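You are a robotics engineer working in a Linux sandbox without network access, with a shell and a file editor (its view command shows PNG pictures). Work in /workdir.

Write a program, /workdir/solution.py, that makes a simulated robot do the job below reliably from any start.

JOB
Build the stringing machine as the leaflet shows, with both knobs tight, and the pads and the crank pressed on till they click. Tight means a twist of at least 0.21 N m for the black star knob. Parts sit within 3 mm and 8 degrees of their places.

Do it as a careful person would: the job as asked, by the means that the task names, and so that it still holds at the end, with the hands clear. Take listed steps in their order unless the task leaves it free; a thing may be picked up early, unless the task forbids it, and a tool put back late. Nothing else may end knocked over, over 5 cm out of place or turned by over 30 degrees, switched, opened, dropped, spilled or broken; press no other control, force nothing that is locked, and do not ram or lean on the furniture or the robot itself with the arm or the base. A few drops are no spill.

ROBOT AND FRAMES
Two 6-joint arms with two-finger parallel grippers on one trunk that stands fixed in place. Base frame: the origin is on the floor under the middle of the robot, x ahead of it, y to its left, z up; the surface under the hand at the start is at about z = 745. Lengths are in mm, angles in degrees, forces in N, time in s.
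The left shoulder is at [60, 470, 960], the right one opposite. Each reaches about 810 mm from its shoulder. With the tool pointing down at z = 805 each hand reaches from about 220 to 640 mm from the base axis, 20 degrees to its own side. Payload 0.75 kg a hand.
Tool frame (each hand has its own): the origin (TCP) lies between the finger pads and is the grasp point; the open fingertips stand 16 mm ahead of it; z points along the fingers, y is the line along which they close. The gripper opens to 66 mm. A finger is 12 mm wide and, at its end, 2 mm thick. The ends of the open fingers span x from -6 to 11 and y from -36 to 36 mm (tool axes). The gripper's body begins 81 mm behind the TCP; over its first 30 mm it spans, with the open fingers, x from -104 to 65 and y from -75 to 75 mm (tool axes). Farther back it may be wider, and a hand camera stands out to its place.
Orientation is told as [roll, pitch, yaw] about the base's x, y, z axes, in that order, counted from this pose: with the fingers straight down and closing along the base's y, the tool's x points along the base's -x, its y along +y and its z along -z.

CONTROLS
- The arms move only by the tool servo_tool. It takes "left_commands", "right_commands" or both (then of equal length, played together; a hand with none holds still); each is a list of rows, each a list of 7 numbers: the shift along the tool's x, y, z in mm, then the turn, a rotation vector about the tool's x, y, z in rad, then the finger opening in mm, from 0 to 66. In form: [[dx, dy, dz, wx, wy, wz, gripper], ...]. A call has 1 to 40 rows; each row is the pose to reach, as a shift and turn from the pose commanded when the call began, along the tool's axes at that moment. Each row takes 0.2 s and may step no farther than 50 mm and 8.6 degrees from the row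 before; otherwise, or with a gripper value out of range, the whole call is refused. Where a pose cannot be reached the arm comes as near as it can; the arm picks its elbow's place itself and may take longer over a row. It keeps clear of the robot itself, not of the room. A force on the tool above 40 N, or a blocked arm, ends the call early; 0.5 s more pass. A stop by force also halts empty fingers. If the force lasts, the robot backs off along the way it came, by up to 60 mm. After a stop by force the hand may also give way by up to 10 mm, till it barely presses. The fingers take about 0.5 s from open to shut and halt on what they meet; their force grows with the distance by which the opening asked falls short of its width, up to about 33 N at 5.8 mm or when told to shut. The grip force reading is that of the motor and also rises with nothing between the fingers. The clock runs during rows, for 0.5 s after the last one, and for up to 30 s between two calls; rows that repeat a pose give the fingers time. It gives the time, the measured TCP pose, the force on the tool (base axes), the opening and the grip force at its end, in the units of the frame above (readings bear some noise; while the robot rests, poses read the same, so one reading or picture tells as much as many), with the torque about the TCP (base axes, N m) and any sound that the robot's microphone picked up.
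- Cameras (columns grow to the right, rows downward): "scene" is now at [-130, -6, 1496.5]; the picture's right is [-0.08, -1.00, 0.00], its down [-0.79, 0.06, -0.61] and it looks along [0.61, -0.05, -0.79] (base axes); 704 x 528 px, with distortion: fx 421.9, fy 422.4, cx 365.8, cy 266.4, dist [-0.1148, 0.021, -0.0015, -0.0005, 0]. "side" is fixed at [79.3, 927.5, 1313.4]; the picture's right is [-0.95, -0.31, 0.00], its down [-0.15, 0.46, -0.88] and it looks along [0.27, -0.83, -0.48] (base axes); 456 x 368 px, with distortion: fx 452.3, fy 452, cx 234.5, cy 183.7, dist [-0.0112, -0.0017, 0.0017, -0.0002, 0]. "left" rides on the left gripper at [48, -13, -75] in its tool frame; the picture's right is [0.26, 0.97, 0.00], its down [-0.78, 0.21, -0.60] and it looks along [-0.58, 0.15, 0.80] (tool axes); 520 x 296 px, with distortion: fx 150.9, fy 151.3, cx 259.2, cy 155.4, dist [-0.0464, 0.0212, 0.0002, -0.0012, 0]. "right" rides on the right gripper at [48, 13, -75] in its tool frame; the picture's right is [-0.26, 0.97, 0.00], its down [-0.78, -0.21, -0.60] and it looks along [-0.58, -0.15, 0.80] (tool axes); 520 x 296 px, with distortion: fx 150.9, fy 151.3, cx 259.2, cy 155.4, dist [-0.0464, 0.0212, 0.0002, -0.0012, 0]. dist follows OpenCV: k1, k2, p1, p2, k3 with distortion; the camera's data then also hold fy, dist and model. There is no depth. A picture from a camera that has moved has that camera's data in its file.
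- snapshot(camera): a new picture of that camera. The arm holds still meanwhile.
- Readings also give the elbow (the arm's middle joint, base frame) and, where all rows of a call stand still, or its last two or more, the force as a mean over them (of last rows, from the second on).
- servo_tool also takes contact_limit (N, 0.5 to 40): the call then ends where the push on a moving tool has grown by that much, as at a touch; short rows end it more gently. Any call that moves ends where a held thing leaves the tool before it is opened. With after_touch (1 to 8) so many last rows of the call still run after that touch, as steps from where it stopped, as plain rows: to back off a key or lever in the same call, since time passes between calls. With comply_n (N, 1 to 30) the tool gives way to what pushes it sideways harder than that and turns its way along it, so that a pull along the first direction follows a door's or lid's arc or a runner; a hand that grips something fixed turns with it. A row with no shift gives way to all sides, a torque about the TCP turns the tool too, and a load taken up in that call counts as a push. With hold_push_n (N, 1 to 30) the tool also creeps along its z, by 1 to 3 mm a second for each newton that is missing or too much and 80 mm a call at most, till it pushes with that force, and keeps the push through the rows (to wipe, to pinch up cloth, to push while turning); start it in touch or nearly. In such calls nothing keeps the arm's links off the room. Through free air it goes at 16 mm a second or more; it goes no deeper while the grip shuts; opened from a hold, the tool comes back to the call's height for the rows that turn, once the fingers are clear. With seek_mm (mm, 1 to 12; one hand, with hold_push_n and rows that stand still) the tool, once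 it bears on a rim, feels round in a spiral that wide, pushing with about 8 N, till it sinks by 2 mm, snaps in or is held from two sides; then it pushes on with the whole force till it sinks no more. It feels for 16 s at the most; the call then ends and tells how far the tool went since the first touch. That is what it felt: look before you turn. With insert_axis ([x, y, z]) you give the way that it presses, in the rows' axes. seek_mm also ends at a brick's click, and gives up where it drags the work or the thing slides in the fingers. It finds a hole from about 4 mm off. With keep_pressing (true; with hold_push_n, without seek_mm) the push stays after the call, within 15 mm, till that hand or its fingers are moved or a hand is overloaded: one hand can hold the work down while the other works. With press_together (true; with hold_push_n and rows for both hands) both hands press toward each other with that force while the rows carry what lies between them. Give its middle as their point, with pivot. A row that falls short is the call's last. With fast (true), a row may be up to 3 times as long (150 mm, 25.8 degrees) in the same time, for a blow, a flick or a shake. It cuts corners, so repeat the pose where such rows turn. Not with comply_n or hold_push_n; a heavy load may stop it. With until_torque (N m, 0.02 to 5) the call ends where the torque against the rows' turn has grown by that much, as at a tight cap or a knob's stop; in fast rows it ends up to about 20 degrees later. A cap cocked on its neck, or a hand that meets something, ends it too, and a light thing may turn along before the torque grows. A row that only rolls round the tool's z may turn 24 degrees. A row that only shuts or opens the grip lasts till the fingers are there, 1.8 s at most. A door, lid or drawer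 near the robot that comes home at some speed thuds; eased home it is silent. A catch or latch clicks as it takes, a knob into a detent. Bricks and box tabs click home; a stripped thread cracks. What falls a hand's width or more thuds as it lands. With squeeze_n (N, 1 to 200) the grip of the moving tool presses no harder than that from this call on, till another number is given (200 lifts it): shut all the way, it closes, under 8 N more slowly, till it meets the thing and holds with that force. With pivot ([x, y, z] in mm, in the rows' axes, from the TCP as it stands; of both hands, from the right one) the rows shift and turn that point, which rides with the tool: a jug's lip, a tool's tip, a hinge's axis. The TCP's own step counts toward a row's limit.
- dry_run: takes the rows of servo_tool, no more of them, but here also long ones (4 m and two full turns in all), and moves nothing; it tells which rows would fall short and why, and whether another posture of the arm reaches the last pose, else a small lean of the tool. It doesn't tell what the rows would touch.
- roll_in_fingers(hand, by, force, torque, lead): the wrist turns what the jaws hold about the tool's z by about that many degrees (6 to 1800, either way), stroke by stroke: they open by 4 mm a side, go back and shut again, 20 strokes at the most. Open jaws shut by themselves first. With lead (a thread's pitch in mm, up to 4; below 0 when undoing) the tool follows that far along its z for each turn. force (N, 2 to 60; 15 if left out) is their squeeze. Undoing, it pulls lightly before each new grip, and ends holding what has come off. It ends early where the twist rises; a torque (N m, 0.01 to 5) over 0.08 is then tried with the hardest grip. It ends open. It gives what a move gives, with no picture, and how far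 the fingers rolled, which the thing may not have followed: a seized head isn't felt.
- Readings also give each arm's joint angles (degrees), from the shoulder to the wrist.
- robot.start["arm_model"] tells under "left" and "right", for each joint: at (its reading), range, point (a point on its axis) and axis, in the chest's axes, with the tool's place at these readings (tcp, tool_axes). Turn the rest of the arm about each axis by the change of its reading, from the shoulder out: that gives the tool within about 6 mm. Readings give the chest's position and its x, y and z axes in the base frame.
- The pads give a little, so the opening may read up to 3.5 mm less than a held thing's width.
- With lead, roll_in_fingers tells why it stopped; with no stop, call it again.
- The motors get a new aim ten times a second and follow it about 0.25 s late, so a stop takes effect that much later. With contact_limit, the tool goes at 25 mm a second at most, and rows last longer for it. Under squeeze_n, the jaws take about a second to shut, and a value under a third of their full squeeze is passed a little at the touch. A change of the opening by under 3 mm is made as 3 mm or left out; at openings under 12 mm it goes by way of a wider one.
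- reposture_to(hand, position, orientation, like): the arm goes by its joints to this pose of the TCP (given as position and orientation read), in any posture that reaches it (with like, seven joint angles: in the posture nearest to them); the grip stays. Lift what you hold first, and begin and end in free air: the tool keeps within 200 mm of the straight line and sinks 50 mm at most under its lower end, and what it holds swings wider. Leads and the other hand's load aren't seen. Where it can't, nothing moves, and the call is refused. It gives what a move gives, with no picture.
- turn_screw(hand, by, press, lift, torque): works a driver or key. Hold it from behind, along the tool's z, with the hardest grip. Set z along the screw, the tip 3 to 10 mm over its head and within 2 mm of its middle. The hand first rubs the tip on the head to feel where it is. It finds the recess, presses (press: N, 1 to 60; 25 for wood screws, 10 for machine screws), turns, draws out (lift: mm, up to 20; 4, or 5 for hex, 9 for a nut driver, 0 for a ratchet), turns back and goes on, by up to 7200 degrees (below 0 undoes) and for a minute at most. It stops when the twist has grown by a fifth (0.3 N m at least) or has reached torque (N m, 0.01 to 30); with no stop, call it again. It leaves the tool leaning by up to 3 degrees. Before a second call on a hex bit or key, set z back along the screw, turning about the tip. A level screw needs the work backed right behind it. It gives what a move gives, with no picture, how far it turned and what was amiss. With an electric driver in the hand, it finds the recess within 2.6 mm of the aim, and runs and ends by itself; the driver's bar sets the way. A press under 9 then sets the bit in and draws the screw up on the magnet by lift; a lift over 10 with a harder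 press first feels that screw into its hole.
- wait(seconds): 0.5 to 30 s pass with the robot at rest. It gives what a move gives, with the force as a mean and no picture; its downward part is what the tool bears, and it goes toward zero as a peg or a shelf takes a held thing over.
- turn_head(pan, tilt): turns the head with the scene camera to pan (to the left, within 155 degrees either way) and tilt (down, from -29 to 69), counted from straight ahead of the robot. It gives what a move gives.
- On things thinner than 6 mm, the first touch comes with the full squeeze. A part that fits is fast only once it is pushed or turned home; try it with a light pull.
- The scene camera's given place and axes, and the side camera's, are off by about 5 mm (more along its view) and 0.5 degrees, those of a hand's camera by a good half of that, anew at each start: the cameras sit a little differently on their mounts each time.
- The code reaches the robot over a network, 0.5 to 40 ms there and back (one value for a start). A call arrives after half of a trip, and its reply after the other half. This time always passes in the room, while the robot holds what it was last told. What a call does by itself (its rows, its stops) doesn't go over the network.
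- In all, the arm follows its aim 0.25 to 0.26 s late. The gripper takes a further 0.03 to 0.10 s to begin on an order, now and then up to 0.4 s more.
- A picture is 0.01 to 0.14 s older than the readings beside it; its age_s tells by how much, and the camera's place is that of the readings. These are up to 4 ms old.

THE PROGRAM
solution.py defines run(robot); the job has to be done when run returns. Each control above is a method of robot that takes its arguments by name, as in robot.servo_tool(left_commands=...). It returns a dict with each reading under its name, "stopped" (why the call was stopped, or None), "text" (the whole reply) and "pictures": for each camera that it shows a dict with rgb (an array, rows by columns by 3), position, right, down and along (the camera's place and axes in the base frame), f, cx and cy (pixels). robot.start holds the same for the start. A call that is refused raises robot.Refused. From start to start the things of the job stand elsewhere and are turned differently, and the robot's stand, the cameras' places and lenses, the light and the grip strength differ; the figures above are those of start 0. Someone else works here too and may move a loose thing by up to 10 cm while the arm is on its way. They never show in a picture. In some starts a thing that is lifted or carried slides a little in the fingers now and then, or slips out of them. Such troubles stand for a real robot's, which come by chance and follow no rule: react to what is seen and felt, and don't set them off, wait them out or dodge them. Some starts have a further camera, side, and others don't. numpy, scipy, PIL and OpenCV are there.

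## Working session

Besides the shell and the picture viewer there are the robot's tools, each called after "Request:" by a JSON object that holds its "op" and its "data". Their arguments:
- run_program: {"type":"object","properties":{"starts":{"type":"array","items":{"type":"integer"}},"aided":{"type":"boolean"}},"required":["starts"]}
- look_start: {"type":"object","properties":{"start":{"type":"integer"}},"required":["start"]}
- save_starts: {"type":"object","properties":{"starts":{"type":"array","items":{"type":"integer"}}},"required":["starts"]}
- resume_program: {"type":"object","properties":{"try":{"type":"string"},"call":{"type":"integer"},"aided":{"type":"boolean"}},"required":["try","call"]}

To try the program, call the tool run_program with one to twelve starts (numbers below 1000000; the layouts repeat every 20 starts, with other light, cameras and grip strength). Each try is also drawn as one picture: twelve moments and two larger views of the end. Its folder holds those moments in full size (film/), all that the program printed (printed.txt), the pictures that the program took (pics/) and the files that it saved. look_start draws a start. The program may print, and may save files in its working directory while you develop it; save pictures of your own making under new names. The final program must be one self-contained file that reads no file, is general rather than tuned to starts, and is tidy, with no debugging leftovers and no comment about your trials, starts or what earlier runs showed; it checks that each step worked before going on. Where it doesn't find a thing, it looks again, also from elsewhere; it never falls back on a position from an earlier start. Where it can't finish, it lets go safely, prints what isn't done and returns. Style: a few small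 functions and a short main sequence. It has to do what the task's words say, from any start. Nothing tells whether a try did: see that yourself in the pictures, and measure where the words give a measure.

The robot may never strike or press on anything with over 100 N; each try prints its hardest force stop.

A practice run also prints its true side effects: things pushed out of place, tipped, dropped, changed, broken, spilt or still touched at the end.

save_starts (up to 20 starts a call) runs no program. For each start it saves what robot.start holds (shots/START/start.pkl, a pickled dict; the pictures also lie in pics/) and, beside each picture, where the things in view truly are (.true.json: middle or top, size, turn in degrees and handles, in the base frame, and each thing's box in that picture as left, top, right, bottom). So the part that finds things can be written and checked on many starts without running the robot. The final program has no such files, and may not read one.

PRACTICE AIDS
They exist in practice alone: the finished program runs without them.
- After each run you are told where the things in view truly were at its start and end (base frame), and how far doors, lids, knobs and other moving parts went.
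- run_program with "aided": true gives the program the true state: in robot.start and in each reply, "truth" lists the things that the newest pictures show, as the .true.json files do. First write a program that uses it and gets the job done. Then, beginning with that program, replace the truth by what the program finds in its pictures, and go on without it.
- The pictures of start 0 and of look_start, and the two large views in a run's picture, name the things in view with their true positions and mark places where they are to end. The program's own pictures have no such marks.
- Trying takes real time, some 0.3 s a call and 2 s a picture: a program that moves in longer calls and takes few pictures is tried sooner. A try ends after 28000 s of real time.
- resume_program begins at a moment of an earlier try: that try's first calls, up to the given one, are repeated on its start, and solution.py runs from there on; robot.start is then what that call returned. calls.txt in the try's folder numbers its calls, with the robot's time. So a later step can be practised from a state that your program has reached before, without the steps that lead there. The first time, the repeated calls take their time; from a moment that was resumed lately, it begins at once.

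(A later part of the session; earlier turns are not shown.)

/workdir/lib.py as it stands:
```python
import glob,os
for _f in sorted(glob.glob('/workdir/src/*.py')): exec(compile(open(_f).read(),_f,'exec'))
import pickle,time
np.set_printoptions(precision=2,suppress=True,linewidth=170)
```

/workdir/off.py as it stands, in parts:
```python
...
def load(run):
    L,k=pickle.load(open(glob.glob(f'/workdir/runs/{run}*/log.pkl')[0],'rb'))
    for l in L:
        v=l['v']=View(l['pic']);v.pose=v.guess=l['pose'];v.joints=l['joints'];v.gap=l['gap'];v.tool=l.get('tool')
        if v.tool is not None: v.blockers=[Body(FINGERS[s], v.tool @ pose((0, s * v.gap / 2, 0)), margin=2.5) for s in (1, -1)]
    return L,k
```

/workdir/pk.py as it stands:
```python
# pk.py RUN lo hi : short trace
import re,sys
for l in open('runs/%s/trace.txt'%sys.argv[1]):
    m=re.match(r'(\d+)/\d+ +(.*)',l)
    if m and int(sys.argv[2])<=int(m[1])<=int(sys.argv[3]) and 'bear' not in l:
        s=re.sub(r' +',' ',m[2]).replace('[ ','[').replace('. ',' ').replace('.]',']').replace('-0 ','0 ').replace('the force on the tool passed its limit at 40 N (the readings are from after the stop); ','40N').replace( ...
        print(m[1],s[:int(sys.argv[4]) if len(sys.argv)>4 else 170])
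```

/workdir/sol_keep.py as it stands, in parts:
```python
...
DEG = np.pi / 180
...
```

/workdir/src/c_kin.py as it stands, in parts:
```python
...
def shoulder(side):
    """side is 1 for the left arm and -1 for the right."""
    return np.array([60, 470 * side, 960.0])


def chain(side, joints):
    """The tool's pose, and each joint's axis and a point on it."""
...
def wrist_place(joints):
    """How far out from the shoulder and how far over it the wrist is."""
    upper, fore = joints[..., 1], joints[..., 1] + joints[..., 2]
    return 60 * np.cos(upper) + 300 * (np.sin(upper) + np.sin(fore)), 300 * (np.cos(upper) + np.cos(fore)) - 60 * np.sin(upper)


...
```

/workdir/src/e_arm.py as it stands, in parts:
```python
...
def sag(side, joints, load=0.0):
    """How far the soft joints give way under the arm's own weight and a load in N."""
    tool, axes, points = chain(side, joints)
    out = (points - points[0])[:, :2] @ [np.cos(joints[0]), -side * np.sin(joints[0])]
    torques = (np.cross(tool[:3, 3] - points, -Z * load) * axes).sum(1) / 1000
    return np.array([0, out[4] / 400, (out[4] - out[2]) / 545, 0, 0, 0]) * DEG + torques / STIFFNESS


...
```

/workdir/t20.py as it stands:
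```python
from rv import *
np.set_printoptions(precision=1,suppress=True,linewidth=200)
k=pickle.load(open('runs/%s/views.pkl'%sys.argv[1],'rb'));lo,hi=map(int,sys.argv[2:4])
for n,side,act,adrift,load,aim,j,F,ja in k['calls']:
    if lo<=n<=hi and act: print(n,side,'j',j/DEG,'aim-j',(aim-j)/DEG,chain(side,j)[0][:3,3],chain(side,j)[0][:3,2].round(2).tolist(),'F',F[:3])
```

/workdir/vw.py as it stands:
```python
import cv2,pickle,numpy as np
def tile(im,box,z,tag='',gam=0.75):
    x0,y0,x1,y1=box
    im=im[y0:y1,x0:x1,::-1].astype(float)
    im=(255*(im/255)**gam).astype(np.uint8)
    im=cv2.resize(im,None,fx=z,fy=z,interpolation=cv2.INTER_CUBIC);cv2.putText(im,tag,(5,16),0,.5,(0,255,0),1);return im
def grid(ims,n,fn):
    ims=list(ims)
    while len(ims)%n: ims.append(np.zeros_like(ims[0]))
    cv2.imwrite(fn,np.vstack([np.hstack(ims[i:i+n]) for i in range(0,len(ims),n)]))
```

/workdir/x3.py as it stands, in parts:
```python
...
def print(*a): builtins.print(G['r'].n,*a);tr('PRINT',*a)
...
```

Request:
{"op": "run_program", "data": {"starts": [70,66,73,74,75,76,77,78,79,80], "aided": true}}

```text
start 70: the program ran to its end; ended at 3014 s after 1238 calls; force stops 0; side effects: none; picture: runs/049_start70/film.png
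truly, at the start (base frame, mm): white bearing ring middle [349.0, 379.0, 759.0], turned 9.0 degrees; turntable bar middle [256.0, -141.0, 786.0], turned -83.0 degrees; yellow lock pin middle [241.0, 287.0, 775.0], turned 155.0 degrees; black tower middle [417.0, 366.0, 776.0], turned -172.0 degrees; support fork middle [574.0, 233.0, 764.0], turned 95.0 degrees; black tower middle [400.0, -518.0, 776.0], turned 92.0 degrees; support fork middle [558.0, -487.0, 765.0], turned -100.0 degrees; toothed wheel middle [290.0, -384.0, 759.0], turned 92.0 degrees; green string drum middle [385.0, -380.0, 771.0], turned 92.0 degrees; black star knob middle [257.0, 340.0, 765.0], turned 179.0 degrees; red side pad middle [301.0, 152.0, 754.0], turned 2.0 degrees; red side pad middle [313.0, 293.0, 764.0], turned 111.0 degrees; black star knob middle [393.0, -451.0, 765.0], turned 92.0 degrees; red side pad middle [236.0, -385.0, 764.0], turned 34.0 degrees; red side pad middle [257.0, -544.0, 764.0], turned -135.0 degrees; winding crank middle [336.0, -495.0, 764.0], turned 84.0 degrees
truly, at the end (base frame, mm): white bearing ring middle [436.0, -24.0, 785.0], turned 151.0 degrees; turntable bar middle [436.0, -24.0, 832.0], turned -90.0 degrees; yellow lock pin middle [437.0, -84.0, 804.0], turned -59.0 degrees; black tower middle [437.0, 125.0, 827.0], turned 180.0 degrees; support fork middle [438.0, 117.0, 861.0], turned -90.0 degrees; black tower middle [436.0, -174.0, 827.0], turned 0.0 degrees; support fork middle [436.0, -165.0, 861.0], turned 90.0 degrees; toothed wheel middle [436.0, -262.0, 829.0], turned 104.0 degrees; green string drum middle [436.0, -261.0, 851.0], turned 105.0 degrees; black star knob middle [437.0, 126.0, 871.0], turned -116.0 degrees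; red side pad middle [368.0, 83.0, 870.0], turned 129.0 degrees; red side pad middle [508.0, 84.0, 870.0], turned -117.0 degrees; black star knob middle [436.0, -174.0, 871.0], turned 61.0 degrees; red side pad middle [507.0, -132.0, 870.0], turned -60.0 degrees; red side pad middle [367.0, -131.0, 870.0], turned 171.0 degrees; winding crank middle [436.0, -286.0, 889.0], turned -90.0 degrees
282 trying again: the fork slipped out of the left hand
352 trying again: the fork slipped out of the right hand
1103 trying again: the fingers closed to 0 mm on the crank
1140 trying again: the crank slipped out of the right hand
1238 the stringing machine is built
calls 1238 robot 3014 s real 2177 s MB 432

start 66: the program ran to its end; ended at 3083 s after 1182 calls; force stops 0; side effects: none; picture: runs/049_start66/film.png
truly, at the start (base frame, mm): white bearing ring middle [294.0, 328.0, 759.0], turned -114.0 degrees; turntable bar middle [289.0, 34.0, 786.0], turned -87.0 degrees; yellow lock pin middle [391.0, 220.0, 766.0], turned -124.0 degrees; black tower middle [459.0, 419.0, 776.0], turned -94.0 degrees; support fork middle [587.0, 309.0, 765.0], turned 18.0 degrees; black tower middle [384.0, -423.0, 776.0], turned 11.0 degrees; support fork middle [576.0, -409.0, 765.0], turned 75.0 degrees; toothed wheel middle [347.0, -321.0, 759.0], turned 88.0 degrees; green string drum middle [442.0, -324.0, 771.0], turned 88.0 degrees; black star knob middle [425.0, 336.0, 765.0], turned 14.0 degrees; red side pad middle [296.0, 442.0, 754.0], turned -172.0 degrees; red side pad middle [326.0, 235.0, 764.0], turned 128.0 degrees; black star knob middle [453.0, -382.0, 765.0], turned -147.0 degrees; red side pad middle [305.0, -388.0, 764.0], turned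 75.0 degrees; red side pad middle [252.0, -470.0, 754.0], turned -95.0 degrees; winding crank middle [314.0, -484.0, 761.0], turned -94.0 degrees
truly, at the end (base frame, mm): white bearing ring middle [487.0, 25.0, 785.0], turned -16.0 degrees; turntable bar middle [487.0, 26.0, 832.0], turned -90.0 degrees; yellow lock pin middle [486.0, -35.0, 804.0], turned -75.0 degrees; black tower middle [487.0, 176.0, 827.0], turned 1.0 degrees; support fork middle [487.0, 167.0, 861.0], turned -90.0 degrees; black tower middle [487.0, -125.0, 827.0], turned -90.0 degrees; support fork middle [487.0, -116.0, 861.0], turned 90.0 degrees; toothed wheel middle [486.0, -212.0, 829.0], turned 102.0 degrees; green string drum middle [486.0, -212.0, 851.0], turned 99.0 degrees; black star knob middle [486.0, 176.0, 871.0], turned 3.0 degrees; red side pad middle [557.0, 134.0, 870.0], turned -13.0 degrees; red side pad middle [417.0, 133.0, 870.0], turned -101.0 degrees; black star knob middle [487.0, -124.0, 871.0], turned -176.0 degrees; red side pad middle [557.0, -83.0, 870.0], turned -50.0 degrees; red side pad middle [417.0, -83.0, 870.0], turned 131.0 degrees; winding crank middle [486.0, -237.0, 889.0], turned -89.0 degrees
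916 trying again: the pad is no longer where it was
1055 trying again: the fingers closed to 0 mm on the crank
1182 the stringing machine is built
calls 1182 robot 3083 s real 2283 s MB 451

start 73: the program ran to its end; ended at 2835 s after 1128 calls; force stops 0; side effects: none; picture: runs/049_start73/film.png
truly, at the start (base frame, mm): white bearing ring middle [302.0, 381.0, 759.0], turned 6.0 degrees; turntable bar middle [239.0, -32.0, 786.0], turned 100.0 degrees; yellow lock pin middle [378.0, 340.0, 775.0], turned -11.0 degrees; black tower middle [207.0, 206.0, 772.0], turned 173.0 degrees; support fork middle [558.0, 262.0, 765.0], turned 110.0 degrees; black tower middle [394.0, -451.0, 776.0], turned 56.0 degrees; support fork middle [560.0, -502.0, 765.0], turned -99.0 degrees; toothed wheel middle [279.0, -381.0, 759.0], turned -54.0 degrees; green string drum middle [386.0, -374.0, 771.0], turned 90.0 degrees; black star knob middle [421.0, 286.0, 765.0], turned 64.0 degrees; red side pad middle [260.0, 255.0, 764.0], turned -45.0 degrees; red side pad middle [340.0, 315.0, 764.0], turned 10.0 degrees; black star knob middle [473.0, -387.0, 765.0], turned 161.0 degrees; red side pad middle [230.0, -561.0, 755.0], turned 148.0 degrees; red side pad middle [430.0, -313.0, 758.0], turned -90.0 degrees; winding crank middle [324.0, -479.0, 774.0], turned -90.0 degrees
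truly, at the end (base frame, mm): white bearing ring middle [436.0, -25.0, 785.0], turned 149.0 degrees; turntable bar middle [437.0, -24.0, 832.0], turned 90.0 degrees; yellow lock pin middle [437.0, -85.0, 804.0], turned 2.0 degrees; black tower middle [437.0, 126.0, 827.0], turned -90.0 degrees; support fork middle [437.0, 117.0, 861.0], turned -90.0 degrees; black tower middle [437.0, -174.0, 827.0], turned 0.0 degrees; support fork middle [437.0, -165.0, 861.0], turned 90.0 degrees; toothed wheel middle [437.0, -262.0, 829.0], turned -52.0 degrees; green string drum middle [436.0, -262.0, 851.0], turned 108.0 degrees; black star knob middle [437.0, 126.0, 871.0], turned 62.0 degrees; red side pad middle [367.0, 84.0, 870.0], turned 175.0 degrees; red side pad middle [507.0, 83.0, 870.0], turned 148.0 degrees; black star knob middle [436.0, -174.0, 871.0], turned -176.0 degrees; red side pad middle [367.0, -132.0, 870.0], turned 24.0 degrees; red side pad middle [507.0, -132.0, 870.0], turned -74.0 degrees; winding crank middle [436.0, -286.0, 889.0], turned -90.0 degrees
72 trying again: the ring is no longer where it was
278 trying again: the fork slipped out of the left hand
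1128 the stringing machine is built
calls 1128 robot 2835 s real 2187 s MB 430

start 74: the program ran to its end; ended at 2996 s after 1151 calls; force stops 0; side effects: none; picture: runs/049_start74/film.png
truly, at the start (base frame, mm): white bearing ring middle [469.0, 192.0, 760.0], turned 158.0 degrees; turntable bar middle [338.0, -109.0, 786.0], turned 100.0 degrees; yellow lock pin middle [396.0, 316.0, 775.0], turned -127.0 degrees; black tower middle [292.0, 325.0, 776.0], turned 90.0 degrees; support fork middle [626.0, 330.0, 764.0], turned -66.0 degrees; black tower middle [460.0, -561.0, 776.0], turned 33.0 degrees; support fork middle [601.0, -483.0, 765.0], turned -85.0 degrees; toothed wheel middle [333.0, -422.0, 759.0], turned 91.0 degrees; green string drum middle [428.0, -419.0, 771.0], turned 91.0 degrees; black star knob middle [465.0, 313.0, 765.0], turned -138.0 degrees; red side pad middle [407.0, 251.0, 764.0], turned -141.0 degrees; red side pad middle [302.0, 186.0, 764.0], turned 128.0 degrees; black star knob middle [449.0, -504.0, 765.0], turned -174.0 degrees; red side pad middle [394.0, -616.0, 755.0], turned -16.0 degrees; red side pad middle [279.0, -575.0, 764.0], turned 119.0 degrees; winding crank middle [337.0, -503.0, 764.0], turned -106.0 degrees
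truly, at the end (base frame, mm): white bearing ring middle [487.0, -75.0, 785.0], turned 93.0 degrees; turntable bar middle [487.0, -74.0, 832.0], turned 89.0 degrees; yellow lock pin middle [487.0, -135.0, 804.0], turned 91.0 degrees; black tower middle [489.0, 75.0, 827.0], turned -179.0 degrees; support fork middle [489.0, 66.0, 861.0], turned -90.0 degrees; black tower middle [486.0, -224.0, 827.0], turned 90.0 degrees; support fork middle [486.0, -216.0, 861.0], turned 89.0 degrees; toothed wheel middle [487.0, -312.0, 829.0], turned 97.0 degrees; green string drum middle [486.0, -312.0, 851.0], turned 106.0 degrees; black star knob middle [489.0, 76.0, 871.0], turned -178.0 degrees; red side pad middle [559.0, 33.0, 870.0], turned 78.0 degrees; red side pad middle [419.0, 33.0, 870.0], turned 104.0 degrees; black star knob middle [485.0, -224.0, 871.0], turned -175.0 degrees; red side pad middle [416.0, -182.0, 870.0], turned -23.0 degrees; red side pad middle [556.0, -184.0, 870.0], turned -87.0 degrees; winding crank middle [486.0, -337.0, 889.0], turned -90.0 degrees
1151 the stringing machine is built
calls 1151 robot 2996 s real 2267 s MB 453

start 75: the program ran to its end; ended at 3493 s after 1317 calls; force stops 1, the hardest at 40 N; side effects: none; picture: runs/049_start75/film.png
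truly, at the start (base frame, mm): white bearing ring middle [479.0, 376.0, 760.0], turned 138.0 degrees; turntable bar middle [330.0, 30.0, 786.0], turned -92.0 degrees; yellow lock pin middle [382.0, 450.0, 775.0], turned -72.0 degrees; black tower middle [447.0, 488.0, 776.0], turned 46.0 degrees; support fork middle [652.0, 408.0, 764.0], turned 91.0 degrees; black tower middle [469.0, -302.0, 776.0], turned -84.0 degrees; support fork middle [611.0, -250.0, 765.0], turned 66.0 degrees; toothed wheel middle [365.0, -236.0, 759.0], turned 90.0 degrees; green string drum middle [460.0, -236.0, 771.0], turned 90.0 degrees; black star knob middle [327.0, 452.0, 765.0], turned 154.0 degrees; red side pad middle [400.0, 400.0, 764.0], turned 0.0 degrees; red side pad middle [275.0, 520.0, 754.0], turned 94.0 degrees; black star knob middle [536.0, -373.0, 765.0], turned 14.0 degrees; red side pad middle [285.0, -370.0, 754.0], turned 84.0 degrees; red side pad middle [288.0, -268.0, 754.0], turned -86.0 degrees; winding crank middle [416.0, -373.0, 764.0], turned 70.0 degrees
truly, at the end (base frame, mm): white bearing ring middle [487.0, 125.0, 785.0], turned 100.0 degrees; turntable bar middle [487.0, 125.0, 832.0], turned -91.0 degrees; yellow lock pin middle [486.0, 65.0, 804.0], turned -167.0 degrees; black tower middle [488.0, 274.0, 827.0], turned 0.0 degrees; support fork middle [486.0, -16.0, 861.0], turned 89.0 degrees; black tower middle [486.0, -26.0, 827.0], turned 180.0 degrees; support fork middle [488.0, 266.0, 861.0], turned -90.0 degrees; toothed wheel middle [486.0, -111.0, 829.0], turned -30.0 degrees; green string drum middle [486.0, -111.0, 851.0], turned -27.0 degrees; black star knob middle [488.0, 275.0, 871.0], turned 124.0 degrees; red side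 pad middle [417.0, 233.0, 870.0], turned -44.0 degrees; red side pad middle [557.0, 232.0, 870.0], turned 58.0 degrees; black star knob middle [485.0, -25.0, 871.0], turned 60.0 degrees; red side pad middle [416.0, 18.0, 870.0], turned 75.0 degrees; red side pad middle [556.0, 16.0, 870.0], turned 120.0 degrees; winding crank middle [486.0, -136.0, 889.0], turned -90.0 degrees
351 trying again: no fork could be taken
1065 trying again: the pad is no longer where it was
1317 the stringing machine is built
calls 1317 robot 3493 s real 2488 s MB 500

start 76: the program ran to its end; ended at 7483 s after 2632 calls; force stops 6, the hardest at 48 N; side effects: sm pin on the floor; picture: runs/049_start76/film.png
truly, at the start (base frame, mm): white bearing ring middle [358.0, 191.0, 760.0], turned 46.0 degrees; turntable bar middle [246.0, -67.0, 786.0], turned -94.0 degrees; yellow lock pin middle [238.0, 234.0, 775.0], turned -86.0 degrees; black tower middle [247.0, 289.0, 776.0], turned 20.0 degrees; support fork middle [524.0, 262.0, 765.0], turned 118.0 degrees; black tower middle [417.0, -509.0, 776.0], turned 88.0 degrees; support fork middle [557.0, -522.0, 765.0], turned -50.0 degrees; toothed wheel middle [316.0, -367.0, 759.0], turned 88.0 degrees; green string drum middle [411.0, -370.0, 771.0], turned 88.0 degrees; black star knob middle [367.0, 265.0, 765.0], turned -112.0 degrees; red side pad middle [472.0, 404.0, 755.0], turned -111.0 degrees; red side pad middle [335.0, 334.0, 764.0], turned -75.0 degrees; black star knob middle [414.0, -441.0, 765.0], turned 88.0 degrees; red side pad middle [353.0, -311.0, 754.0], turned 178.0 degrees; red side pad middle [261.0, -564.0, 754.0], turned -7.0 degrees; winding crank middle [330.0, -485.0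, 764.0], turned 84.0 degrees
truly, at the end (base frame, mm): white bearing ring middle [421.0, -30.0, 785.0], turned -130.0 degrees; turntable bar middle [422.0, -29.0, 832.0], turned -92.0 degrees; yellow lock pin middle [240.0, 435.0, 10.0], turned 140.0 degrees; black tower middle [247.0, 289.0, 776.0], turned 20.0 degrees; support fork middle [524.0, 262.0, 765.0], turned 118.0 degrees; black tower middle [417.0, -509.0, 776.0], turned 88.0 degrees; support fork middle [557.0, -522.0, 765.0], turned -50.0 degrees; toothed wheel middle [316.0, -367.0, 759.0], turned 88.0 degrees; green string drum middle [411.0, -370.0, 771.0], turned 88.0 degrees; black star knob middle [367.0, 265.0, 765.0], turned -112.0 degrees; red side pad middle [472.0, 404.0, 755.0], turned -111.0 degrees; red side pad middle [335.0, 334.0, 764.0], turned -75.0 degrees; black star knob middle [414.0, -441.0, 765.0], turned 88.0 degrees; red side pad middle [353.0, -311.0, 754.0], turned 178.0 degrees; red side pad middle [261.0, -564.0, 754.0], turned -7.0 degrees; winding crank middle [330.0, -485.0, 764.0], turned 84.0 degrees
 trying again: the pin has shifted too far in the hand
532 trying again: the bar isn't seen in its place
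545 trying again: the bar isn't seen in its place
558 trying again: the bar isn't seen in its place
571 trying again: the bar isn't seen in its place
599 trying again: the pin has shifted too far in the hand
617 trying again: the bar isn't seen in its place
630 trying again: the bar isn't seen in its place
643 trying again: the bar isn't seen in its place
656 trying again: the bar isn't seen in its place
684 trying again: the pin has shifted too far in the hand
702 trying again: the bar isn't seen in its place
715 trying again: the bar isn't seen in its place
728 trying again: the bar isn't seen in its place
741 trying again: the bar isn't seen in its place
790 trying again: the pin has shifted too far in the hand
809 trying again: the bar isn't seen in its place
822 trying again: the bar isn't seen in its place
835 trying again: the bar isn't seen in its place
848 trying again: the bar isn't seen in its place
881 trying again: the pin has shifted too far in the hand
899 trying again: the bar isn't seen in its place
912 trying again: the bar isn't seen in its place
925 trying again: the bar isn't seen in its place
938 trying again: the bar isn't seen in its place
947 trying again: the pin is no longer where it was
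1106 trying again: no pin could be taken
1204 trying again: the bar isn't seen in its place
1302 trying again: the bar isn't seen in its place
1409 trying again: the bar isn't seen in its place
1514 trying again: the bar isn't seen in its place
1514 trying again: no pin could be taken
1613 trying again: the bar isn't seen in its place
1713 trying again: the bar isn't seen in its place
1815 trying again: the bar isn't seen in its place
1902 trying again: the bar isn't seen in its place
1902 trying again: no pin could be taken
1998 trying again: the bar isn't seen in its place
2087 trying again: the bar isn't seen in its place
2180 trying again: the bar isn't seen in its place
2271 trying again: the bar isn't seen in its place
2271 trying again: no pin could be taken
2360 trying again: the bar isn't seen in its place
2448 trying again: the bar isn't seen in its place
2539 trying again: the bar isn't seen in its place
2630 trying again: the bar isn't seen in its place
2630 trying again: no pin could be taken
2632 not done: pin, tower, tower, fork, fork, knob, knob, pad, pad, pad, pad, wheel, drum, crank
calls 2632 robot 7483 s real 3295 s MB 437

start 77: the program ran to its end; ended at 1526 s after 521 calls; force stops 14, the hardest at 40 N; side effects: none; picture: runs/049_start77/film.png
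truly, at the start (base frame, mm): white bearing ring middle [474.0, 244.0, 760.0], turned 74.0 degrees; turntable bar middle [327.0, -81.0, 786.0], turned -83.0 degrees; yellow lock pin middle [403.0, 275.0, 775.0], turned 178.0 degrees; black tower middle [418.0, 447.0, 772.0], turned 73.0 degrees; support fork middle [646.0, 380.0, 761.0], turned -119.0 degrees; black tower middle [453.0, -487.0, 776.0], turned 87.0 degrees; support fork middle [611.0, -453.0, 765.0], turned 65.0 degrees; toothed wheel middle [341.0, -347.0, 759.0], turned 12.0 degrees; green string drum middle [445.0, -342.0, 771.0], turned 83.0 degrees; black star knob middle [299.0, 284.0, 765.0], turned -173.0 degrees; red side pad middle [324.0, 434.0, 755.0], turned 23.0 degrees; red side pad middle [272.0, 434.0, 754.0], turned -139.0 degrees; black star knob middle [470.0, -416.0, 765.0], turned 14.0 degrees; red side pad middle [353.0, -525.0, 754.0], turned -175.0 degrees; red side pad middle [261.0, -340.0, 754.0], turned 89.0 degrees; winding crank middle [371.0, -439.0, 774.0], turned -97.0 degrees
truly, at the end (base frame, mm): white bearing ring middle [486.0, 24.0, 785.0], turned 23.0 degrees; turntable bar middle [304.0, -106.0, 786.0], turned -85.0 degrees; yellow lock pin middle [403.0, 274.0, 775.0], turned 178.0 degrees; black tower middle [418.0, 447.0, 772.0], turned 73.0 degrees; support fork middle [646.0, 380.0, 761.0], turned -119.0 degrees; black tower middle [453.0, -487.0, 776.0], turned 87.0 degrees; support fork middle [611.0, -453.0, 765.0], turned 65.0 degrees; toothed wheel middle [341.0, -347.0, 759.0], turned 12.0 degrees; green string drum middle [445.0, -342.0, 771.0], turned 83.0 degrees; black star knob middle [299.0, 283.0, 765.0], turned -173.0 degrees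; red side pad middle [324.0, 434.0, 755.0], turned 23.0 degrees; red side pad middle [272.0, 434.0, 754.0], turned -139.0 degrees; black star knob middle [470.0, -416.0, 765.0], turned 14.0 degrees; red side pad middle [353.0, -525.0, 754.0], turned -175.0 degrees; red side pad middle [261.0, -340.0, 754.0], turned 89.0 degrees; winding crank middle [371.0, -439.0, 774.0], turned -97.0 degrees
99 trying again: the left arm was stopped on its way
130 trying again: the left arm was stopped on its way
160 trying again: the left arm was stopped on its way
191 trying again: the left arm was stopped on its way
222 trying again: the left arm was stopped on its way
252 trying again: the left arm was stopped on its way
283 trying again: the left arm was stopped on its way
316 trying again: the left arm was stopped on its way
348 trying again: the left arm was stopped on its way
380 trying again: the left arm was stopped on its way
412 trying again: the left arm was stopped on its way
444 trying again: the left arm was stopped on its way
477 trying again: the left arm was stopped on its way
511 trying again: the left arm was stopped on its way
521 not done: bar, pin, tower, tower, fork, fork, knob, knob, pad, pad, pad, pad, wheel, drum, crank
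calls 521 robot 1526 s real 731 s MB 457

start 78: the program ran to its end; ended at 3246 s after 1272 calls; force stops 0; side effects: none; picture: runs/049_start78/film.png
truly, at the start (base frame, mm): white bearing ring middle [463.0, 257.0, 760.0], turned 92.0 degrees; turntable bar middle [347.0, -5.0, 786.0], turned 78.0 degrees; yellow lock pin middle [487.0, 315.0, 775.0], turned -158.0 degrees; black tower middle [290.0, 237.0, 773.0], turned -43.0 degrees; support fork middle [661.0, 390.0, 761.0], turned -137.0 degrees; black tower middle [440.0, -474.0, 776.0], turned 169.0 degrees; support fork middle [541.0, -445.0, 765.0], turned -9.0 degrees; toothed wheel middle [338.0, -365.0, 759.0], turned 174.0 degrees; green string drum middle [414.0, -348.0, 771.0], turned 96.0 degrees; black star knob middle [475.0, 376.0, 765.0], turned -21.0 degrees; red side pad middle [402.0, 369.0, 764.0], turned -73.0 degrees; red side pad middle [365.0, 297.0, 764.0], turned 160.0 degrees; black star knob middle [430.0, -398.0, 765.0], turned 177.0 degrees; red side pad middle [305.0, -502.0, 764.0], turned 96.0 degrees; red side pad middle [273.0, -295.0, 755.0], turned -26.0 degrees; winding crank middle [364.0, -459.0, 774.0], turned -84.0 degrees
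truly, at the end (base frame, mm): white bearing ring middle [487.0, 25.0, 785.0], turned 22.0 degrees; turntable bar middle [487.0, 25.0, 832.0], turned 90.0 degrees; yellow lock pin middle [487.0, -35.0, 804.0], turned 120.0 degrees; black tower middle [487.0, 175.0, 827.0], turned 90.0 degrees; support fork middle [487.0, 166.0, 861.0], turned -90.0 degrees; black tower middle [486.0, -125.0, 827.0], turned 90.0 degrees; support fork middle [486.0, -117.0, 861.0], turned 89.0 degrees; toothed wheel middle [486.0, -213.0, 829.0], turned -177.0 degrees; green string drum middle [487.0, -212.0, 851.0], turned 116.0 degrees; black star knob middle [487.0, 175.0, 871.0], turned -58.0 degrees; red side pad middle [557.0, 132.0, 870.0], turned 64.0 degrees; red side pad middle [417.0, 133.0, 870.0], turned -143.0 degrees; black star knob middle [486.0, -125.0, 871.0], turned -57.0 degrees; red side pad middle [417.0, -82.0, 870.0], turned 28.0 degrees; red side pad middle [557.0, -84.0, 870.0], turned -98.0 degrees; winding crank middle [486.0, -236.0, 889.0], turned -90.0 degrees
442 trying again: the knob is no longer where it was
1272 the stringing machine is built
calls 1272 robot 3246 s real 2410 s MB 454

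start 79: the program ran to its end; ended at 2807 s after 1107 calls; force stops 0; side effects: none; picture: runs/049_start79/film.png
truly, at the start (base frame, mm): white bearing ring middle [378.0, 214.0, 760.0], turned 141.0 degrees; turntable bar middle [247.0, -133.0, 786.0], turned -92.0 degrees; yellow lock pin middle [257.0, 353.0, 775.0], turned 169.0 degrees; black tower middle [409.0, 352.0, 776.0], turned 93.0 degrees; support fork middle [532.0, 358.0, 765.0], turned 39.0 degrees; black tower middle [477.0, -496.0, 776.0], turned 99.0 degrees; support fork middle [552.0, -385.0, 765.0], turned 69.0 degrees; toothed wheel middle [291.0, -374.0, 759.0], turned 90.0 degrees; green string drum middle [386.0, -374.0, 771.0], turned 90.0 degrees; black star knob middle [266.0, 185.0, 765.0], turned 135.0 degrees; red side pad middle [219.0, 308.0, 754.0], turned 89.0 degrees; red side pad middle [308.0, 246.0, 764.0], turned 45.0 degrees; black star knob middle [398.0, -526.0, 765.0], turned -119.0 degrees; red side pad middle [295.0, -566.0, 755.0], turned 75.0 degrees; red side pad middle [259.0, -429.0, 764.0], turned -108.0 degrees; winding crank middle [361.0, -463.0, 764.0], turned -62.0 degrees
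truly, at the end (base frame, mm): white bearing ring middle [436.0, -25.0, 785.0], turned -65.0 degrees; turntable bar middle [436.0, -25.0, 832.0], turned -90.0 degrees; yellow lock pin middle [436.0, -85.0, 804.0], turned -60.0 degrees; black tower middle [437.0, 125.0, 827.0], turned 90.0 degrees; support fork middle [437.0, 116.0, 861.0], turned -90.0 degrees; black tower middle [435.0, -174.0, 827.0], turned 0.0 degrees; support fork middle [436.0, -166.0, 861.0], turned 90.0 degrees; toothed wheel middle [435.0, -262.0, 829.0], turned 92.0 degrees; green string drum middle [436.0, -262.0, 851.0], turned 106.0 degrees; black star knob middle [437.0, 125.0, 871.0], turned -117.0 degrees; red side pad middle [507.0, 82.0, 870.0], turned -164.0 degrees; red side pad middle [367.0, 83.0, 870.0], turned -147.0 degrees; black star knob middle [435.0, -175.0, 871.0], turned -115.0 degrees; red side pad middle [365.0, -133.0, 870.0], turned 34.0 degrees; red side pad middle [505.0, -132.0, 870.0], turned 149.0 degrees; winding crank middle [436.0, -286.0, 889.0], turned -90.0 degrees
989 trying again: the crank slipped out of the right hand
1107 the stringing machine is built
calls 1107 robot 2807 s real 2065 s MB 423

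start 80: the program ran to its end; ended at 2845 s after 1116 calls; force stops 0; side effects: none; picture: runs/049_start80/film.png
truly, at the start (base frame, mm): white bearing ring middle [398.0, 371.0, 760.0], turned -71.0 degrees; turntable bar middle [269.0, -31.0, 786.0], turned 95.0 degrees; yellow lock pin middle [268.0, 383.0, 775.0], turned 95.0 degrees; black tower middle [405.0, 284.0, 776.0], turned 18.0 degrees; support fork middle [558.0, 400.0, 765.0], turned 74.0 degrees; black tower middle [396.0, -413.0, 776.0], turned 90.0 degrees; support fork middle [564.0, -385.0, 765.0], turned -140.0 degrees; toothed wheel middle [276.0, -266.0, 759.0], turned 162.0 degrees; green string drum middle [386.0, -274.0, 771.0], turned 90.0 degrees; black star knob middle [230.0, 297.0, 759.0], turned 101.0 degrees; red side pad middle [303.0, 334.0, 764.0], turned 141.0 degrees; red side pad middle [357.0, 455.0, 764.0], turned 106.0 degrees; black star knob middle [391.0, -345.0, 765.0], turned 90.0 degrees; red side pad middle [383.0, -464.0, 755.0], turned -12.0 degrees; red side pad middle [264.0, -373.0, 764.0], turned -9.0 degrees; winding crank middle [324.0, -379.0, 774.0], turned -90.0 degrees
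truly, at the end (base frame, mm): white bearing ring middle [437.0, 76.0, 785.0], turned -109.0 degrees; turntable bar middle [437.0, 76.0, 832.0], turned 90.0 degrees; yellow lock pin middle [436.0, 15.0, 804.0], turned -134.0 degrees; black tower middle [437.0, 225.0, 827.0], turned 0.0 degrees; support fork middle [437.0, 217.0, 861.0], turned -90.0 degrees; black tower middle [436.0, -75.0, 827.0], turned 0.0 degrees; support fork middle [437.0, -66.0, 861.0], turned 90.0 degrees; toothed wheel middle [436.0, -162.0, 829.0], turned 165.0 degrees; green string drum middle [436.0, -162.0, 851.0], turned 112.0 degrees; black star knob middle [437.0, 226.0, 871.0], turned 125.0 degrees; red side pad middle [367.0, 183.0, 870.0], turned 170.0 degrees; red side pad middle [507.0, 184.0, 870.0], turned 179.0 degrees; black star knob middle [436.0, -74.0, 871.0], turned -178.0 degrees; red side pad middle [367.0, -33.0, 870.0], turned -21.0 degrees; red side pad middle [507.0, -33.0, 870.0], turned -59.0 degrees; winding crank middle [436.0, -186.0, 889.0], turned -89.0 degrees
185 trying again: the tower slipped out of the left hand
956 trying again: the pad is no longer where it was
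1116 the stringing machine is built
calls 1116 robot 2845 s real 2203 s MB 433
```

```bash
cd /workdir && python pk.py 049_start76 60 420 170 | grep -v "every row" | head -60
```

```text
65 found 28 views [('bar', 247, -78, 786, 0.69), ('fork', 555, -536, 765, 0.62), ('fork', 528, 249, 765, 0.58), ('wheel', 314, -380, 759, 0.7), ('ring', 361, 180, 760, 0.75)
65 ===== ring
72 take ring left True merit 0.89 lean 19 open 66 gap 52.7 [360.5 180.6 760 ]
82 peck [0.1 -0.1 0.4]/0 T[-2.9 2.4 -1.2] y-119 t1 bar 0.0 lean 20 set [-0.4 -0.9] end [-0.1 0 ] lv 36 -1.1
88 peck [0 0 0.6]/0 T[-2.6 2.2 -1.1] y-119 t2 bar 0.0 lean 20 set [-0.6 0.4] end [-0.6 0.5] lv 35 -6.4
89 lower True [-0.1 0 2.6 -0.2 -0.5 -0.1] F[1.6 -0.9 5.7]
98 gauge ring 0.7 [-0.3 -0.2 0 0 0 -0.1] m 0.80 T[-3.6 3 0.3] y-119 t0
98 ===== bar
125 take bar left True merit 0.77 lean 10 open 66 gap 47.9 [246.5 -77.4 786.1]
134 peck [-0.2 0 -0.9]/1 T[-2.7 2 -1.2] y-60 t1 bar 0.0 lean 9 set [-0.1 0.9] end [-0.8 1.4] lv 23 -12.1
135 lower True [-0.5 1.2 0.9 0.2 0.1 -0.1] F[3.1 -2.6 5.6]
143 gauge bar 0.3 [-0.4 -0.1 0 0 0 29.7] m 0.75 T[-3.6 1.9 0.3] y-60 t0
143 ===== pin
147 gauge bar -0.9 [-0.5 0.2 0 0 0 29.6] m 0.77 T[-3.9 1.8 0.3] y-60 t0
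168 straightened
173 PRINT trying again: the bar isn't seen in its place
186 PRINT trying again: the bar isn't seen in its place
199 PRINT trying again: the bar isn't seen in its place
215 take pin left True merit 0.67 lean 29 open 38 gap 18.4 [240.8 224.2 775 ]
219 PRINT trying again: the pin has shifted too far in the hand
228 put [-0.1 0.6 0.9]/1 T[-5.8 0.1 -1.4] y-85 t0 bar 29.5 [240.8 224.2 754 ] [0 0 1]
238 PRINT trying again: the bar isn't seen in its place
251 PRINT trying again: the bar isn't seen in its place
264 PRINT trying again: the bar isn't seen in its place
277 PRINT trying again: the bar isn't seen in its place
285 inspect pin 0.60 True [239.7 224.7 775 ] [0 0 1] T[-4.6 0.2 0 ] y-85 t0
297 take pin left True merit 0.67 lean 30 open 38 gap 18.5 [240.3 225.5 775 ]
301 PRINT trying again: the pin has shifted too far in the hand
309 put [0.2 0.2 -0.1]/0 T[-5.3 -1 -0.6] y-84 t2 bar 29.5 [240.3 225.5 754 ] [0 0 1]
319 PRINT trying again: the bar isn't seen in its place
332 PRINT trying again: the bar isn't seen in its place
345 PRINT trying again: the bar isn't seen in its place
358 PRINT trying again: the bar isn't seen in its place
366 inspect pin 0.58 True [240.1 221.5 775 ] [0 0 1] T[-4 0.4 0 ] y-84 t0
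415 take pin left True merit 0.65 lean 30 open 38 gap 18.4 [240.8 222.2 775 ]
419 PRINT trying again: the pin has shifted too far in the hand
```

```bash
cd /workdir && python pk.py 049_start77 88 135 220 | grep -v "every row" | head -20; python t20.py 049_start77 94 102 | cut -c1-200
```

```text
91 gauge ring 2.5 [0.6 -0.2 0 0 0 0 ] m 0.72 T[-6.9 0.2 0.3] y23 t0
91 ===== bar
98 take bar left True merit 0.62 lean 30 open 66 gap 47.8 [329 -83.2 786.1]
99 > stop 4 (left hand): 40N
99 PRINT trying again: the left arm was stopped on its way
108 put [0.3 -0.3 -0.7]/0 T[-6.8 -0.5 0.3] y-83 t5 bar 0.0 [329 -83.2 745.1] [0 0 1]
121 inspect bar 0.64 True [330.6 -85.1 786.1] [0 0 1] T[-8.2 0.4 -0.1] y-83 t0
129 take bar left True merit 0.67 lean 29 open 66 gap 47.8 [329.5 -84.6 786 ]
130 > stop 4 (left hand): 40N
130 PRINT trying again: the left arm was stopped on its way
95 1 j [ 60.2  46.3  74.5  21.4  34.  -39.7] aim-j [ 0.2 -0.5  0.   0.6 -0.4 -0.7] [325.3 -75.1 795.8] [0.04, -0.49, -0.87] F [ 1.6 -3.1  3.3]
96 1 j [ 60.2  49.6  74.7  23.3  31.1 -42. ] aim-j [ 0.2 -0.4 -0.3  0.8 -0.6 -0.9] [323.8 -73.8 765. ] [0.04, -0.48, -0.87] F [-3.4  6.   6.8]
97 1 j [ 60.2  49.7  74.7  24.1  30.7 -43.2] aim-j [ 0.3 -0.5 -0.3  0.  -0.1  0.2] [324.6 -74.9 764.9] [0.04, -0.49, -0.87] F [0.2 0.6 6.9]
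98 1 j [ 60.3  48.4  61.8  14.1  52.2 -31.1] aim-j [ 0.3 -3.4 -1.7  0.1 -0.3  0.4] [327.5 -76.9 824.9] [-0.01, -0.36, -0.93] F [ -0.3   1.8 -13.8]
99 1 j [ 60.4  48.3  61.6  13.5  56.1 -30.7] aim-j [ 0.  -2.5 -1.2  0.3 -0.2  0. ] [320.9 -67.  822.9] [-0.05, -0.31, -0.95] F [-1.5  2.9 -3.2]
101 1 j [ 60.1  48.3  67.9  16.8  43.2 -34.1] aim-j [-0.2 -2.4 -0.3  0.5 -1.  -0.5] [327.3 -75.1 800.2] [0.01, -0.41, -0.91] F [  5.4 -10.   -6.5]
```

```bash
cd /workdir && cat > t27.py <<'E'
from off import *
import matplotlib;matplotlib.use('Agg');import matplotlib.pyplot as plt
P=[]
for d in sorted(glob.glob('runs/0[34]*_start*/views.pkl')):
    try: C=pickle.load(open(d,'rb'))['calls']
    except Exception: continue
    for side in (1,-1):
        c=[x for x in C if x[1]==side and x[2]]
        for a,b in zip(c,c[1:]):
            if a[4]>0 and b[4]>0:
                ja,jb=a[6],b[6];w=wrist_place(ja)[0];r=np.linalg.norm((chain(side,ja)[0][:3,3]-shoulder(side))[:2]);e=60*np.cos(ja[1])+300*np.sin(ja[1])
                lag=(b[5]-jb+sag(side,jb,7))[1]/DEG;rose=(ja-jb)[1]/DEG
                if rose>2: P.append((w,r,0,e))
                elif (b[3] and not a[3]) or lag<-2.2: P.append((w,r,1,e));print(d[5:16],b[0],'w %.0f r %.0f rose %.1f lag %.1f'%(w,r,rose,lag),b[3])
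P=np.array(P);plt.figure(figsize=(8,6))
for k,c in ((0,'g.'),(1,'rx')): plt.plot(*P[P[:,2]==k,:2].T,c)
plt.xlim(400,600);plt.ylim(450,680);plt.grid();plt.xlabel('wrist reach');plt.ylabel('tcp reach');plt.savefig('v/t27.png')
E
python t27.py 2>&1 | awk '{k=$1; n[k]++; if(n[k]<=3) print}' | head -30
```

```text
Traceback (most recent call last):
  File "/workdir/t27.py", line 2, in <module>
    import matplotlib;matplotlib.use('Agg');import matplotlib.pyplot as plt
    ^^^^^^^^^^^^^^^^^
ModuleNotFoundError: No module named 'matplotlib'
```

```bash
cd /workdir && sed -i '/matplotlib/d; /^P=np.array/,$d' t27.py && cat >> t27.py <<'E'
P=np.array(P)
print('rows tcp reach, cols wrist reach: ok/stalled')
ws=range(460,580,15);print('    ',*['%7d'%w for w in ws])
for r in range(660,500,-15): print(r,' ',*['%7s'%('%d/%d'%tuple(((P[:,0]>=w)&(P[:,0]<w+15)&(P[:,1]>=r)&(P[:,1]<r+15)&(P[:,2]==k)).sum() for k in (0,1))).replace('0/0','.') for w in ws])
E
python t27.py 2>&1 | awk '{k=$1; n[k]++; if(n[k]<=2) print}' | head -50
```

```text
036_start52 224 w 570 r 613 rose 0.0 lag 0.0 True
036_start52 228 w 557 r 611 rose 0.7 lag -2.3 True
036_start57 130 w 577 r 613 rose 0.3 lag 0.0 True
036_start57 137 w 574 r 616 rose -0.0 lag -3.3 True
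036_start58 164 w 571 r 617 rose 0.0 lag -2.5 False
036_start58 165 w 573 r 614 rose -0.0 lag -2.4 False
039_start48 158 w 562 r 659 rose -0.0 lag -3.4 False
039_start48 159 w 564 r 658 rose -0.3 lag 0.0 True
039_start56 128 w 584 r 586 rose 0.2 lag -0.0 True
042_start46 140 w 554 r 616 rose -0.1 lag -2.5 False
042_start46 143 w 555 r 617 rose -0.0 lag 0.0 True
042_start61 113 w 549 r 616 rose 0.2 lag -2.8 False
042_start61 114 w 552 r 615 rose -0.0 lag -0.0 True
044_start44 121 w 562 r 654 rose -0.0 lag 0.0 True
044_start44 164 w 557 r 652 rose 0.2 lag -0.0 True
048_start66 1597 w 530 r 614 rose 1.2 lag -0.0 True
048_start66 1929 w 523 r 616 rose 0.6 lag -0.0 True
049_start77 99 w 546 r 609 rose 0.1 lag 0.0 True
049_start77 130 w 548 r 611 rose 0.0 lag -0.0 True
rows tcp reach, cols wrist reach: ok/stalled
         460     475     490     505     520     535     550     565
660         .       .       .       .       .       .       .       .
645         .       .       .       .       .       .     0/8       .
630         .       .       .       .       .       .       .       .
615         .       .       .     2/0     1/2     0/1    1/10    0/11
600         .       .     3/0     4/0     4/1     0/5    1/11    0/20
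585         .       .       .       .     1/0       .     1/0     1/0
570         .       .       .     2/0     2/0     2/0       .     3/0
555         .       .       .       .       .       .       .     1/0
540         .       .    12/0       .       .       .       .       .
525         .       .       .       .       .       .       .       .
510         .       .       .       .       .       .       .       .
```

```bash
cd /workdir && python t20.py 049_start76 147 172 | cut -c1-200; grep -n "stop" runs/049_start76/trace.txt | grep -v "every row" | head; python rv.py 049_start76 145 186 1
```

```text
148 -1 j [32.7 47.2 59.3 17.1 74.1 88. ] aim-j [ 0.3 -0.4 -0.4  0.2 -0.  -0.1] [ 491.6 -126.3  843.4] [-0.15, 0.24, -0.96] F [-0.5 -0.6  2.6]
150 -1 j [32.7 50.6 60.7 17.8 69.8 86.4] aim-j [ 0.3 -0.4 -0.3  0.2 -0.1 -0.3] [ 490.8 -125.3  804. ] [-0.16, 0.24, -0.96] F [-2.  -3.   4.5]
151 -1 j [33.1 46.  69.5 18.6 63.1 91.8] aim-j [ 0.5 -2.2  0.1  0.2 -0.2  0.4] [ 478.9 -129.3  804.7] [-0.12, 0.26, -0.96] F [ 8.5  3.4 -3.7]
152 -1 j [33.9 41.4 78.2 19.5 56.4 98.1] aim-j [ 0.5 -2.   0.1  0.1 -0.2  0.5] [ 463.1 -132.9  805.6] [-0.08, 0.28, -0.96] F [11.7  6.3 -4. ]
153 -1 j [ 34.9  37.4  86.   19.7  49.8 105.7] aim-j [ 0.5 -2.   0.3  0.3 -0.4  0.2] [ 447.5 -136.6  805.6] [-0.03, 0.29, -0.96] F [10.9  5.8 -4.5]
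154 -1 j [ 35.4  34.1  90.7  19.4  43.6 109. ] aim-j [ 1.  -1.6  1.2  0.7  0.9  2.8] [ 447.7 -137.8  814.1] [0.05, 0.32, -0.95] F [27.4 13.2 -5.1]
155 -1 j [ 35.4  33.9  91.   19.2  44.1 109.7] aim-j [1.  0.1 1.  0.9 0.4 1.5] [ 445.7 -139.7  814.5] [0.04, 0.31, -0.95] F [19.6  8.8  8.3]
156 -1 j [ 35.4  33.8  91.3  19.5  44.1 109.8] aim-j [1.6 0.5 1.5 1.3 0.9 2.9] [ 444.4 -140.1  813.8] [0.04, 0.31, -0.95] F [22.6  8.5 12.2]
157 -1 j [ 35.4  33.8  91.5  19.1  44.4 111.4] aim-j [2.1 0.8 1.9 2.  1.1 2.7] [ 442.6 -141.9  812.5] [0.03, 0.3, -0.95] F [23.4  5.3 12.4]
158 -1 j [ 35.4  33.9  91.5  19.6  44.8 111. ] aim-j [2.7 0.9 2.1 2.2 0.7 3.1] [ 440.4 -142.   811.4] [0.02, 0.3, -0.95] F [27.9  6.7 16.2]
159 -1 j [ 35.4  33.8  91.9  19.9  44.7 111.4] aim-j [3.3 1.1 1.9 2.1 0.8 2.8] [ 438.8 -141.9  810.8] [0.02, 0.31, -0.95] F [23.3  1.  15. ]
160 -1 j [ 35.5  34.2  91.7  19.9  44.7 111.3] aim-j [3.8 0.9 2.1 2.1 0.8 3. ] [ 438.4 -141.6  808.6] [0.01, 0.3, -0.95] F [26.   1.8 15.4]
161 -1 j [ 35.8  34.4  91.9  19.8  45.2 112.3] aim-j [4.  0.8 2.  2.3 0.3 2.1] [ 433.9 -141.5  805.2] [0.0, 0.3, -0.96] F [24.1 -1.  17.2]
162 -1 j [ 35.9  34.2  92.2  19.9  45.  111.5] aim-j [4.  0.9 1.7 2.2 0.4 2.3] [ 432.4 -141.1  805.4] [0.0, 0.3, -0.95] F [26.4  2.5 16.6]
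163 -1 j [ 35.9  34.1  92.4  19.9  44.6 111.4] aim-j [4.  1.1 1.5 2.2 0.7 2.4] [ 432.8 -141.   805.6] [0.0, 0.3, -0.95] F [25.5  1.  17.6]
164 -1 j [ 35.9  34.1  92.4  20.   44.6 111.3] aim-j [4.  1.1 1.5 2.2 0.6 2.5] [ 432.7 -141.   805.6] [0.0, 0.3, -0.95] F [22.7  0.2 17.9]
165 -1 j [ 35.9  34.1  92.4  20.   44.6 111.3] aim-j [4.  1.1 1.5 2.2 0.6 2.5] [ 432.6 -140.9  805.6] [0.0, 0.3, -0.95] F [22.2 -0.4 16.9]
166 -1 j [ 36.   34.1  92.5  19.9  44.5 111.3] aim-j [4.  1.1 1.4 2.2 0.8 2.5] [ 432.4 -140.9  805.6] [0.01, 0.3, -0.95] F [22.8 -0.2 17.8]
167 -1 j [ 36.   34.1  92.5  19.9  44.5 111.3] aim-j [4.  1.1 1.4 2.2 0.8 2.5] [ 432.3 -140.9  805.6] [0.01, 0.3, -0.95] F [23.5 -1.6 17.8]
168 -1 j [ 39.7  31.3  92.8  20.   50.6 116.5] aim-j [ 0.  -2.  -0.6 -0.2 -0.1  0.5] [ 395.1 -123.1  825.9] [-0.08, 0.28, -0.96] F [ 0.8  0.9 -5.1]
169 -1 j [ 40.8  18.5  96.8  31.8  47.4 122.6] aim-j [-0.3 -1.7 -0.4  0.2  0.   0.5] [382.3 -89.9 926.5] [0.01, 0.52, -0.85] F [ 7.2  7.3 -1.8]
172 -1 j [ 63.4  32.2  63.7 -25.   74.4 118.9] aim-j [ 0.2 -0.6 -0.9 -0.  -0.2 -0.1] [376.4 -19.4 971.8] [0.44, -0.02, -0.9] F [ -6.4 -12.7  -2.6]
185:1051/3198    > stop 5 (right hand): the force on the tool passed its limit at 42 N (the readings are from after the stop); 
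186:1055/3204    > stop 5 (right hand): the force on the tool passed its limit at 47 N (the readings are from after the stop); 
190:1074/3248    > stop 5 (right hand): the force on the tool passed its limit at 47 N (the readings are from after the stop); 
191:1078/3254    > stop 5 (right hand): the force on the tool passed its limit at 47 N (the readings are from after the stop); 
195:1097/3298    > stop 5 (right hand): the force on the tool passed its limit at 48 N (the readings are from after the stop); 
196:1101/3305    > stop 5 (right hand): the force on the tool passed its limit at 46 N (the readings are from after the stop); 
```

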